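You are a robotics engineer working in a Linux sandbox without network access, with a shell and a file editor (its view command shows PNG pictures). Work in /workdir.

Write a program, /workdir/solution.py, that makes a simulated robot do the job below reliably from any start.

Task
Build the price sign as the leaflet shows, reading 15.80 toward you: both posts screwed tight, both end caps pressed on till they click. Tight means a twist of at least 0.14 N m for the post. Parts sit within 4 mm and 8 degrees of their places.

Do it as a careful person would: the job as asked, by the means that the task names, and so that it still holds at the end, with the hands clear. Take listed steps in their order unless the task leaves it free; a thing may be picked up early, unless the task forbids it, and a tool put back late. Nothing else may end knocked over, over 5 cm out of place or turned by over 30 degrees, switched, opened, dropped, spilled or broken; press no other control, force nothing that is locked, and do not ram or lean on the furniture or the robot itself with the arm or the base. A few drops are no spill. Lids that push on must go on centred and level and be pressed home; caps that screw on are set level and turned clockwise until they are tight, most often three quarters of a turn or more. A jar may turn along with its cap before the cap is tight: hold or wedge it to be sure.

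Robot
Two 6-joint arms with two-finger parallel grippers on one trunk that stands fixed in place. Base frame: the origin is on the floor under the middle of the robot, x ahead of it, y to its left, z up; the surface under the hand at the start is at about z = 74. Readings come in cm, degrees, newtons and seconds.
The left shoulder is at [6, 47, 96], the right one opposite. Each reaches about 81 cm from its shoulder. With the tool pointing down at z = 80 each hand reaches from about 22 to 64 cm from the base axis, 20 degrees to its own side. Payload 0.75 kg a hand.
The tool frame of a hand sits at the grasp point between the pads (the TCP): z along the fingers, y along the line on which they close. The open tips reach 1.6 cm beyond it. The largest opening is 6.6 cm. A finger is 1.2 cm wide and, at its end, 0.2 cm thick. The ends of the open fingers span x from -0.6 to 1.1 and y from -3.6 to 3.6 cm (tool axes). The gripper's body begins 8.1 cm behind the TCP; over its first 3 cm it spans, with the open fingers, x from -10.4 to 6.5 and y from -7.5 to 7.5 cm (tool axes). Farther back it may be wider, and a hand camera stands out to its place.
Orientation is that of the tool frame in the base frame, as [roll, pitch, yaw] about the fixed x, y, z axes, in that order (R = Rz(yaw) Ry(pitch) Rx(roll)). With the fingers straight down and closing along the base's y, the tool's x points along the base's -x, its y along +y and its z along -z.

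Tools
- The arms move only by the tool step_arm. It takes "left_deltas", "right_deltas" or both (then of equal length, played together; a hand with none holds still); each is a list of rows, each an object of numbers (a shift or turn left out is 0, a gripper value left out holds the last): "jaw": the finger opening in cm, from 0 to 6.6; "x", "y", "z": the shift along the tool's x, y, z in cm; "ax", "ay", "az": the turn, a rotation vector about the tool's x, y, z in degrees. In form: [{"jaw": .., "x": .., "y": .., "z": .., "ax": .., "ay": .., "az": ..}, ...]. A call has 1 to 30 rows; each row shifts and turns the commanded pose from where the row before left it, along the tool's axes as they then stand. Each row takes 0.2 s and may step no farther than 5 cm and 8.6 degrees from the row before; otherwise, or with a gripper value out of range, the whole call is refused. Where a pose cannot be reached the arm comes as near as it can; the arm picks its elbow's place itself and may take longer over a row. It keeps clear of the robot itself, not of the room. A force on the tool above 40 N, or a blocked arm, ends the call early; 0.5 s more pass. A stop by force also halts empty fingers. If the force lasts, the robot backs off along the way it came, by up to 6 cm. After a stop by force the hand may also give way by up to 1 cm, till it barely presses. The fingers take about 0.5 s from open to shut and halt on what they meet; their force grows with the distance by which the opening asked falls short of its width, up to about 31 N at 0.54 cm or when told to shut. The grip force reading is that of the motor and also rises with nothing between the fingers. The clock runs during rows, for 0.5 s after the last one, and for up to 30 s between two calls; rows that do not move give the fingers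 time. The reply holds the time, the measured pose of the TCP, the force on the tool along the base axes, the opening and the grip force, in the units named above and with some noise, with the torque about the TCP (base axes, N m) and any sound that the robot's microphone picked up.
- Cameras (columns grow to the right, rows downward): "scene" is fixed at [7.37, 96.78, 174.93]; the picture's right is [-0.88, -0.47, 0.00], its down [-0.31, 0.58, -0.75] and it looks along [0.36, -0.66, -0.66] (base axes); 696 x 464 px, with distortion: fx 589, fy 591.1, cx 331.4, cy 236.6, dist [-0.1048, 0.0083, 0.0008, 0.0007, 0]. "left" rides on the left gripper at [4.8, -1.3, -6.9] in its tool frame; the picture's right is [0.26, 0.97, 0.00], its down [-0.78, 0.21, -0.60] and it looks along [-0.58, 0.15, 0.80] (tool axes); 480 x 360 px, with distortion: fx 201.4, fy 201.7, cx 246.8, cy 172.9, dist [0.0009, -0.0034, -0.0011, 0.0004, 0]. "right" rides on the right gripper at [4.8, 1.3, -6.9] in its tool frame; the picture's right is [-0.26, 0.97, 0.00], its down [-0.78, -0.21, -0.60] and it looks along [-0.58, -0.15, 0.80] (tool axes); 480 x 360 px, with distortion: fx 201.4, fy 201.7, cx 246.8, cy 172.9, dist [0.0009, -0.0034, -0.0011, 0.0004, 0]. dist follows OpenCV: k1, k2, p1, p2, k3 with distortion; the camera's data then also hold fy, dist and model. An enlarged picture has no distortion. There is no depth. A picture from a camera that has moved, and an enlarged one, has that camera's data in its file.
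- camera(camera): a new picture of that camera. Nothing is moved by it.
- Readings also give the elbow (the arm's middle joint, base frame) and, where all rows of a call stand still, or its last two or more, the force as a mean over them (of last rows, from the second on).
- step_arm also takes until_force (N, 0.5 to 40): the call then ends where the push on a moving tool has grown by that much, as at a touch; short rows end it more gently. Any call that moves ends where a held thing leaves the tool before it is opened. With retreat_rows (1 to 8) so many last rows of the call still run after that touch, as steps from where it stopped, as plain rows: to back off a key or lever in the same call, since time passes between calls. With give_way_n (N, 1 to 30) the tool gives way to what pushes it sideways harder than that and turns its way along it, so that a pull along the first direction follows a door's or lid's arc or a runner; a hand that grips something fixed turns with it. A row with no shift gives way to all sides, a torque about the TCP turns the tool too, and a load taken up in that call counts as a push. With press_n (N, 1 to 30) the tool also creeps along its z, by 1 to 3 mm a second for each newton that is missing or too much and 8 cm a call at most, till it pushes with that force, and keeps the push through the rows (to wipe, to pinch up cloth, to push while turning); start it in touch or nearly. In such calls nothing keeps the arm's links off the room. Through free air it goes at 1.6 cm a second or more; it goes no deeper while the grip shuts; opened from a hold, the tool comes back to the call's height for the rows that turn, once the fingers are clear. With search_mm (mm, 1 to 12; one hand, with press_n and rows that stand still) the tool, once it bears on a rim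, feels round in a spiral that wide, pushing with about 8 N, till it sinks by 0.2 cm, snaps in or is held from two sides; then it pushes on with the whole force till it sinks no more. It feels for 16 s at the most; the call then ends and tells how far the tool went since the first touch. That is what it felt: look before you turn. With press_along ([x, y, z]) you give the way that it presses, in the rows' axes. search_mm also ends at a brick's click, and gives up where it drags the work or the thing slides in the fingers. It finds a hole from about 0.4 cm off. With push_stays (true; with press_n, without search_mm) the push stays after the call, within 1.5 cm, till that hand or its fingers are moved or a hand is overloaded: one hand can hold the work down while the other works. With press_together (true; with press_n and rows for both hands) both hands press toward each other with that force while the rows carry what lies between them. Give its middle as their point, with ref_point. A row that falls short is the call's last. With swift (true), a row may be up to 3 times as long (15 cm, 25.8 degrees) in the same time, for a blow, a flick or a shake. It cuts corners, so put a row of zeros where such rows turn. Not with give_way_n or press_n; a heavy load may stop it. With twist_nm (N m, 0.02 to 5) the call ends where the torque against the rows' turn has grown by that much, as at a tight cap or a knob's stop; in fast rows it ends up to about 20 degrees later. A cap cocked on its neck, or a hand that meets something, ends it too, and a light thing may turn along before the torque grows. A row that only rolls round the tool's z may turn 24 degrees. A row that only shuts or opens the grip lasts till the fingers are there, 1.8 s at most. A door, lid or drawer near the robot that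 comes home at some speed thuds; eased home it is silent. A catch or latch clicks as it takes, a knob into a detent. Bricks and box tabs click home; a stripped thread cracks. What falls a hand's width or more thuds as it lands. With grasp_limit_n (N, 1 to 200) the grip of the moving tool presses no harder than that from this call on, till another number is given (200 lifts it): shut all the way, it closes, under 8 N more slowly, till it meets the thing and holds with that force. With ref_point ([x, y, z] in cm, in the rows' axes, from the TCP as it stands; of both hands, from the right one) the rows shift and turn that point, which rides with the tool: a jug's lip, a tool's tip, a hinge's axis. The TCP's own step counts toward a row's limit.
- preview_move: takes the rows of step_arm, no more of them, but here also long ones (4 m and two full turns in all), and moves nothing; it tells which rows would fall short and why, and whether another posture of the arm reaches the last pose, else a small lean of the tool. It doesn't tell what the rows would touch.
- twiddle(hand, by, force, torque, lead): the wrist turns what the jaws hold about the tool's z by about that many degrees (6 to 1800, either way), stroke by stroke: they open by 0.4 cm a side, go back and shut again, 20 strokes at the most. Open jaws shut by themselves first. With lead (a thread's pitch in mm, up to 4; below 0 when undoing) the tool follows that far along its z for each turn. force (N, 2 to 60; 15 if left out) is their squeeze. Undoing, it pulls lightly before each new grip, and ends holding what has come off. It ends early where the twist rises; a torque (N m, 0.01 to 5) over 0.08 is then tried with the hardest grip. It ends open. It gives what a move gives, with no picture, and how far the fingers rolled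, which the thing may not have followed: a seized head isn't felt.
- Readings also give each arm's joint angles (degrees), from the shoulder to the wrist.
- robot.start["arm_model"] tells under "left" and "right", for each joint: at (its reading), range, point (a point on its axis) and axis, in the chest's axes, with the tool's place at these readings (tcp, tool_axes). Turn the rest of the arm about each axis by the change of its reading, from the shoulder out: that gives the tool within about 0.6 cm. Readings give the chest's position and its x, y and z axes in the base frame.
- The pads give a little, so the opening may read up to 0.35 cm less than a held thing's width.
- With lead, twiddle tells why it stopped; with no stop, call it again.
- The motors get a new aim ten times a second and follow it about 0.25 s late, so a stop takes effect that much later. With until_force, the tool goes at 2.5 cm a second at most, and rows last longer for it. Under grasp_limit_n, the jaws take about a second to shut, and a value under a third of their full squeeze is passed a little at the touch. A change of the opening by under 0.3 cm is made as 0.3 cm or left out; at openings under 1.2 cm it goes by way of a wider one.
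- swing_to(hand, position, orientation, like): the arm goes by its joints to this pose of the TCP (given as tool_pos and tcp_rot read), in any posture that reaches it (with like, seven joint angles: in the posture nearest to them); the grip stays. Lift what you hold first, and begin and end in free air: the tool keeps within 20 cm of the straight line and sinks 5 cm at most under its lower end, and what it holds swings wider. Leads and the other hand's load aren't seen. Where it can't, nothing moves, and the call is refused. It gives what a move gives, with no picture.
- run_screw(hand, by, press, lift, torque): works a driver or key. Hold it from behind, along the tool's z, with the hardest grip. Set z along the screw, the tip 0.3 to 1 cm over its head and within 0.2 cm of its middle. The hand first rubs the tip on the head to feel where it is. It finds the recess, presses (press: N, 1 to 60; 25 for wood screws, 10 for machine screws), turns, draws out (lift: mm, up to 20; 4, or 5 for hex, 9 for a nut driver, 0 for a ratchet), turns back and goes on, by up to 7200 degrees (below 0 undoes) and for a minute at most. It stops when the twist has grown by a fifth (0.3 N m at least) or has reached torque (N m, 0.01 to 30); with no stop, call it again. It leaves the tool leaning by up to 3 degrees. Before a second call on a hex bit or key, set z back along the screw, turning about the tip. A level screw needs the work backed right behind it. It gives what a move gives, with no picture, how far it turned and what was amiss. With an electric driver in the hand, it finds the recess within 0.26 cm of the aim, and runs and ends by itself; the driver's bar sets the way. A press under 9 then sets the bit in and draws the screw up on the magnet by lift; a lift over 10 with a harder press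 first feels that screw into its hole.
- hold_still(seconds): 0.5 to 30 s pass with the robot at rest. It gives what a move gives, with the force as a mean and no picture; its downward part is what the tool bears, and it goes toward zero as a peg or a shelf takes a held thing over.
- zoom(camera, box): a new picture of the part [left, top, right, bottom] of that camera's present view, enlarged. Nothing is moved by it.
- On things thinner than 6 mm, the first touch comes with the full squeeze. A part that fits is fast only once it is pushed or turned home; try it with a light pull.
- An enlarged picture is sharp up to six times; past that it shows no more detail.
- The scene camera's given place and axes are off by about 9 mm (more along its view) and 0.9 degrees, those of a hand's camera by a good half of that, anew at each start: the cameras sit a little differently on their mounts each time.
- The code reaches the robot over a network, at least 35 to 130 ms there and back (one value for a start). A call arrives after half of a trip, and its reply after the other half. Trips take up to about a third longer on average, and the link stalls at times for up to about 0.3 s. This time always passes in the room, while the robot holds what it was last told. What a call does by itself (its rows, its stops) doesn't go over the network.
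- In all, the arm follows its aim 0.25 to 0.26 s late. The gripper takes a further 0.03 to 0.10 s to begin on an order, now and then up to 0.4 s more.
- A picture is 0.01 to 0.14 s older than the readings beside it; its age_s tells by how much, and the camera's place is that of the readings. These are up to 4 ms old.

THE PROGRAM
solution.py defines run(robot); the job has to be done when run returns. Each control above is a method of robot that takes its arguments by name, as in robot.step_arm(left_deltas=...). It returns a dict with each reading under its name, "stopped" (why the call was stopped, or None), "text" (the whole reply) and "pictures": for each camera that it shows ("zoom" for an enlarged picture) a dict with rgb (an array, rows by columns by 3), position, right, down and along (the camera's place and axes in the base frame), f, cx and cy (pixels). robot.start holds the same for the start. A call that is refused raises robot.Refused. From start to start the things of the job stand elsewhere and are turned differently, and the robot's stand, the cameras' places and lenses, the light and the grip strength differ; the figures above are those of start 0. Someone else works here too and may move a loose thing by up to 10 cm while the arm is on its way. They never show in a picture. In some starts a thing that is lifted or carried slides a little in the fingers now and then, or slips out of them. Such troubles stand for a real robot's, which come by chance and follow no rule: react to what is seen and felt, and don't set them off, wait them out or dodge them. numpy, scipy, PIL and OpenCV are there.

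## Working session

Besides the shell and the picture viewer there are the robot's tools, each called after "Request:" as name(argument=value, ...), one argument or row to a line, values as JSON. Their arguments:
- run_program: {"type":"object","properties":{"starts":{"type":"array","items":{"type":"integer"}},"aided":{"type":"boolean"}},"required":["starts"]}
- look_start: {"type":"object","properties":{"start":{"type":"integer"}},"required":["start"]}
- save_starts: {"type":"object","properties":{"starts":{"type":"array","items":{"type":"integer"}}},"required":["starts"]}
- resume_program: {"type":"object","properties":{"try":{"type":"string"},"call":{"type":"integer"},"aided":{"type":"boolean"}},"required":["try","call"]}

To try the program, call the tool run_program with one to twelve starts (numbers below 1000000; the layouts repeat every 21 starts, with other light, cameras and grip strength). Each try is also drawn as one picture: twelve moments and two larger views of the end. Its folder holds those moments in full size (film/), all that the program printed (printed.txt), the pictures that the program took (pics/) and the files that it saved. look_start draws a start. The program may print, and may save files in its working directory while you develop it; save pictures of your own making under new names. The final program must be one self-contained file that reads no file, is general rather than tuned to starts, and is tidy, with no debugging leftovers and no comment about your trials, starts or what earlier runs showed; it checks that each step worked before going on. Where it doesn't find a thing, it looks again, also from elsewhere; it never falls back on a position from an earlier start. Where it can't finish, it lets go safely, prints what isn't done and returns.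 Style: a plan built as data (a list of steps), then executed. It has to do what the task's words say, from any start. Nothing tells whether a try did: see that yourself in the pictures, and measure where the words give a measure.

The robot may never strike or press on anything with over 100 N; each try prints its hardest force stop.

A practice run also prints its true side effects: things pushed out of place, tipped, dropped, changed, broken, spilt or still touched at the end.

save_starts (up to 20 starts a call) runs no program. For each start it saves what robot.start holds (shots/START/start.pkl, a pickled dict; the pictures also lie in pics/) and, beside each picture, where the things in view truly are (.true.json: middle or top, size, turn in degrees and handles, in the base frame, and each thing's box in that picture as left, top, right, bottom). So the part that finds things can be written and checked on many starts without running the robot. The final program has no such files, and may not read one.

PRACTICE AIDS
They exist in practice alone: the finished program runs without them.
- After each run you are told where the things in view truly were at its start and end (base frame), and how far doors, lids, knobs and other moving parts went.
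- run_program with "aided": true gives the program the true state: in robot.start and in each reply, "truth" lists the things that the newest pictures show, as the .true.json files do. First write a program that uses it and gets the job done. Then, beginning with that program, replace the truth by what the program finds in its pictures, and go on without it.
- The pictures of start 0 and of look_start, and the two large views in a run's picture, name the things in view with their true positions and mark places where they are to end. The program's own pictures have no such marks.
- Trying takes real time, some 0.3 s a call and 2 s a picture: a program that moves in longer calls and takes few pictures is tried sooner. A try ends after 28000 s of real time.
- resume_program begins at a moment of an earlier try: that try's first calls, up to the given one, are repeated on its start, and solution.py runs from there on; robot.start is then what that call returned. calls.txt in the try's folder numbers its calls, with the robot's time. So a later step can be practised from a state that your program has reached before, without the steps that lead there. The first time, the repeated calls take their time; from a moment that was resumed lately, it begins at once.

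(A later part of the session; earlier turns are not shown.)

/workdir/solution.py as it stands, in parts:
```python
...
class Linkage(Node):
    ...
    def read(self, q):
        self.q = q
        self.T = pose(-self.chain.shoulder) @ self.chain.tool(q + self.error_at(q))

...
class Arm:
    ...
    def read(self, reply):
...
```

View /tmp/m.png

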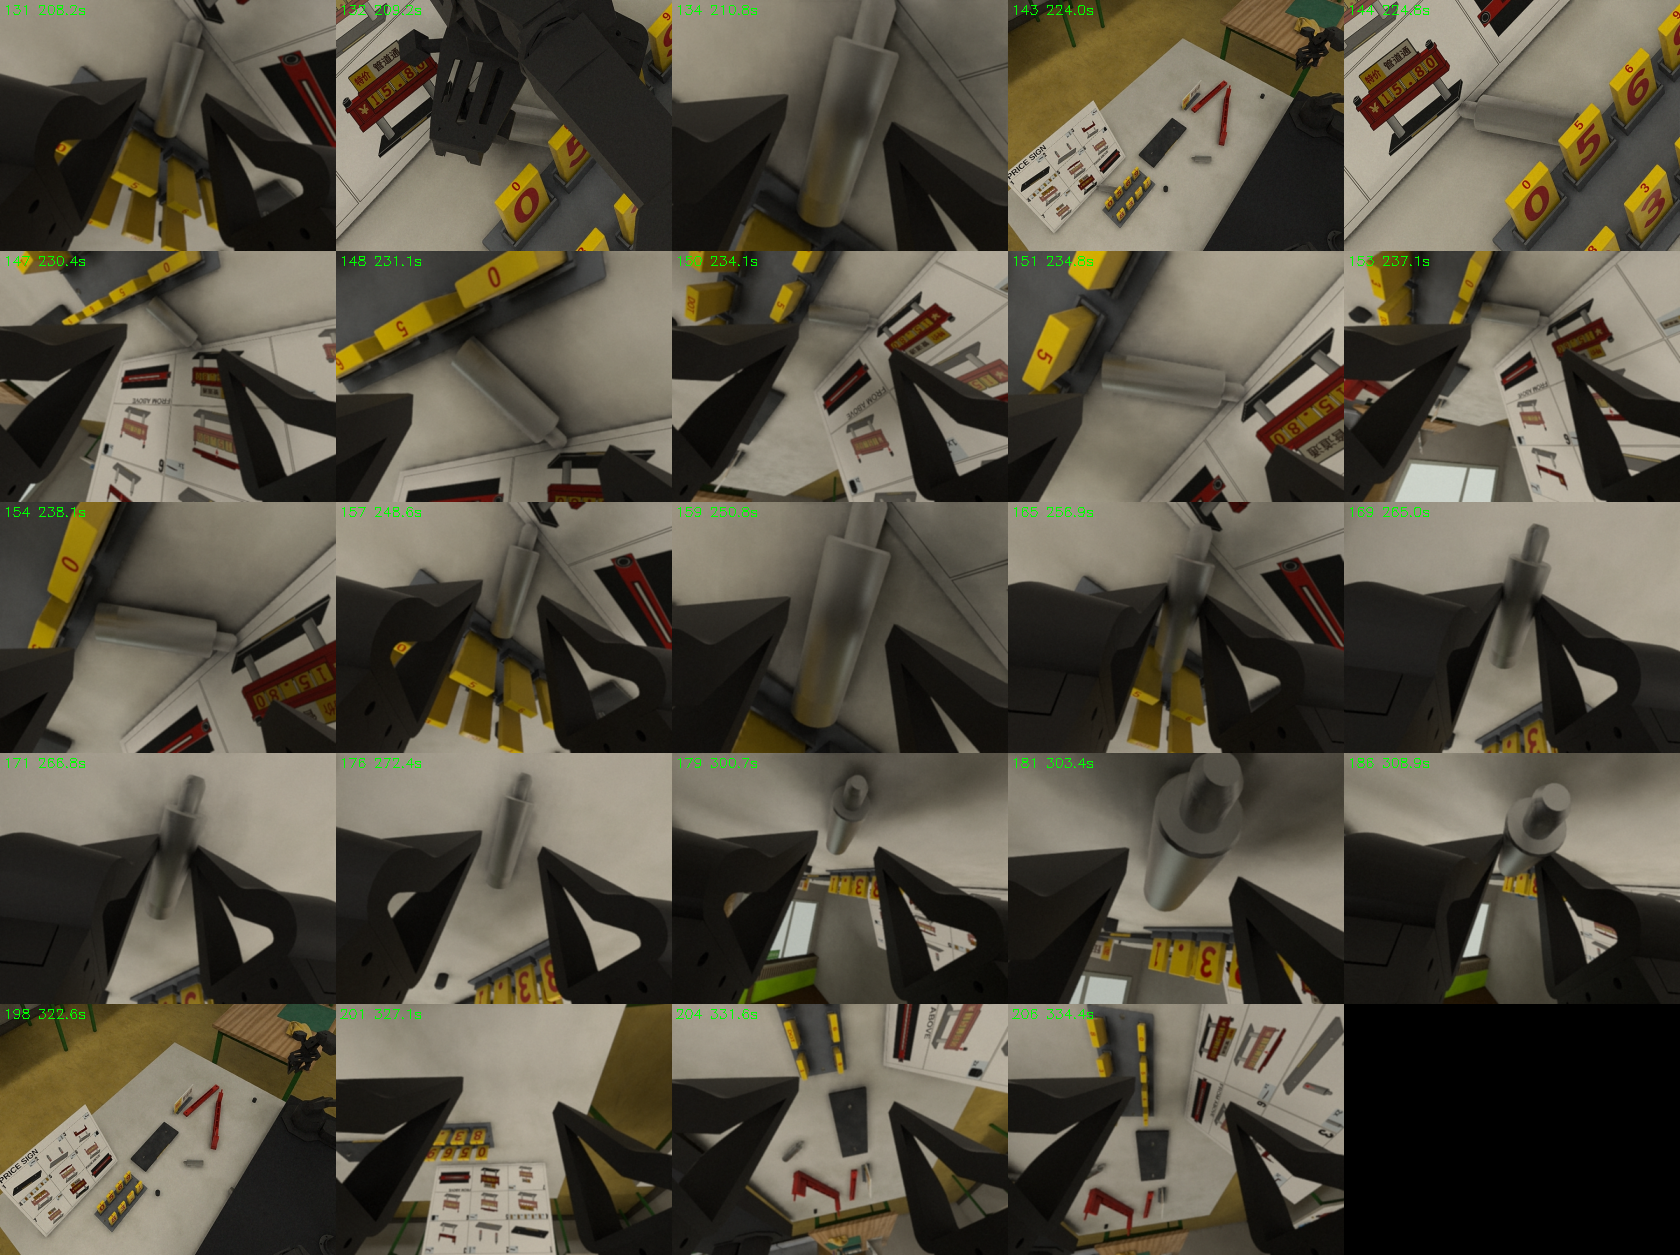

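```bash
cd /workdir; python3 - <<'E'
import ast,re,collections
s=open('solution.py').read(); t=ast.parse(s)
loads=collections.Counter(); 
for n in ast.walk(t):
    if isinstance(n,ast.Name) and isinstance(n.ctx,ast.Load): loads[n.id]+=1
    if isinstance(n,ast.Attribute) and isinstance(n.ctx,ast.Load): loads[n.attr]+=1
print('unused defs',[n.name for n in ast.walk(t) if isinstance(n,(ast.FunctionDef,ast.ClassDef)) and not loads[n.name] and not n.name.startswith('__')])
print('unused globals',[x.id for n in t.body if isinstance(n,ast.Assign) for tg in n.targets for x in ast.walk(tg) if isinstance(x,ast.Name) and not loads[x.id]])
print('unused attrs',{n.attr for n in ast.walk(t) if isinstance(n,ast.Attribute) and isinstance(n.ctx,ast.Store) and not loads[n.attr]})
for f in ast.walk(t):
    if isinstance(f,ast.FunctionDef):
        L={n.id for n in ast.walk(f) if isinstance(n,ast.Name) and isinstance(n.ctx,ast.Load)}
        S={n.id for n in ast.walk(f) if isinstance(n,ast.Name) and isinstance(n.ctx,ast.Store)}|{a.arg for a in f.args.args}
        u=S-L-{'_','self','cls'}
        if u: print('unused locals',f.name,f.lineno,u)
print('imports',[a.asname or a.name for n in t.body if isinstance(n,(ast.Import,ast.ImportFrom)) for a in n.names if not loads[a.asname or a.name]])
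E
grep -n -E "print\(|open\(|pickle|truth|sleep|\bdev\b|debug|TODO" solution.py; grep -n "#" solution.py | grep -v -- "-----" | cut -c1-170
```

```text
unused defs ['run']
unused globals []
unused attrs set()
unused locals fitting_grasps 1338 {'costs'}
imports []
2422:                print(f'Trying to {step.title}: {trouble}')
2432:        print('The sign is built.')
2434:        print('Not done:', '; '.join(dict.fromkeys(step.title for step in plan[len(done):])))
249:# A part's own axes: x along the reading direction, z up, the origin in the middle of its underside.
289:# Sections of a finger: x from and to, inner and outer face beyond half the opening, z.
404:        self.mark = 0.0  # how well it agreed with the picture in which it was found
405:        self.doubted = np.zeros(3)  # where it last showed poorly
406:        self.carried = False  # once it has been carried, it may have fallen onto the base
543:    if colour == 'glossy black':  # it mirrors the colours beside it
696:        return float(share ** 0.6 if self.body.shape.colour == 'metal' else share)  # metal mirrors what is beside it
770:COMPLIANCE = np.array([0.37, 0.21, 0.105, 2.3, 0.42, 6.0])  # of the joints, in degrees per N m
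793:        self.margin = 5.0  # how far the hand may be from where it is believed to be
971:SWAY = np.array([1, 1, 0.8, 0.4, 0.4, 0.25])  # how far each joint carries the hand, against the first
972:SIGHT = unit((0, -0.42, 1))  # a direction in which a hand's camera sees past the fingers
1181:            arm.step([{}])  # for a fresh reading of the grip
1382:    # slide along the part, turn about its axis, swing, draw back, skew, open wider, come in steeper
1537:...####... .......... ...###.... ..######.. ...#####.. ....###... ...####... ..........
1538:..######.. ....##.... ..######.. ..######.. ...#####.. ..######.. ..######.. ..........
1539:..##..##.. ....##.... ..#...##.. ..##...... ..##...#.. ..##..##.. ..##..##.. ..........
1540:.###..##.. .....#.... ......##.. ..##...... ..##...... ..##..##.. .##...##.. ..........
1541:.###..###. .....#.... ......##.. ..#####... ..#####... ..##..##.. .###...#.. ..........
1542:.##...###. .....#.... ...####... ..######.. .#######.. ..######.. ..##..###. ..........
1543:.##...###. .....#.... ...#####.. ......##.. .########. ..######.. ..#######. ..........
1544:.###..###. .....#.... .....###.. ......###. .###..###. ..##.###.. ...#####.. ..........
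1545:.###..###. .....#.... ......###. ......###. ..##...##. .##...###. ......##.. ..........
1546:..##..##.. .....#.... ......###. ......##.. ..##...##. .###..###. ......##.. ..........
1547:..######.. ....###... .###..##.. .###.###.. ..###.##.. .###..###. ..##.###.. ....###...
1548:...####... ...####... ..######.. ..#####... ...#####.. ..######.. ..#####... ...####...
1549:....##.... ....###... ...####... ...###.... ....##.... ...####... ...###.... ....###...
1551:GLYPHS = {sign: cv2.resize(np.float32([[c == '#' for c in row] for row in FONT.split()[k::len(SIGNS)]]), (60, 78))
1789:FACE_ON = slack((0.5, 0, 0.5), (0, 3, 0))  # errors in the card's pose that only a view of its face reveals
2104:ASKEW = 1 + (STUD_X / FRICTION_RADIUS) ** 2  # how much more readily a stud yields across the base than along it
```

```bash
cd /workdir; cmp solution.py runs/081_start1046/solution.py && cmp solution.py dev/built_v12.py && echo "solution.py is the file that ran"
```

```text
solution.py is the file that ran
```

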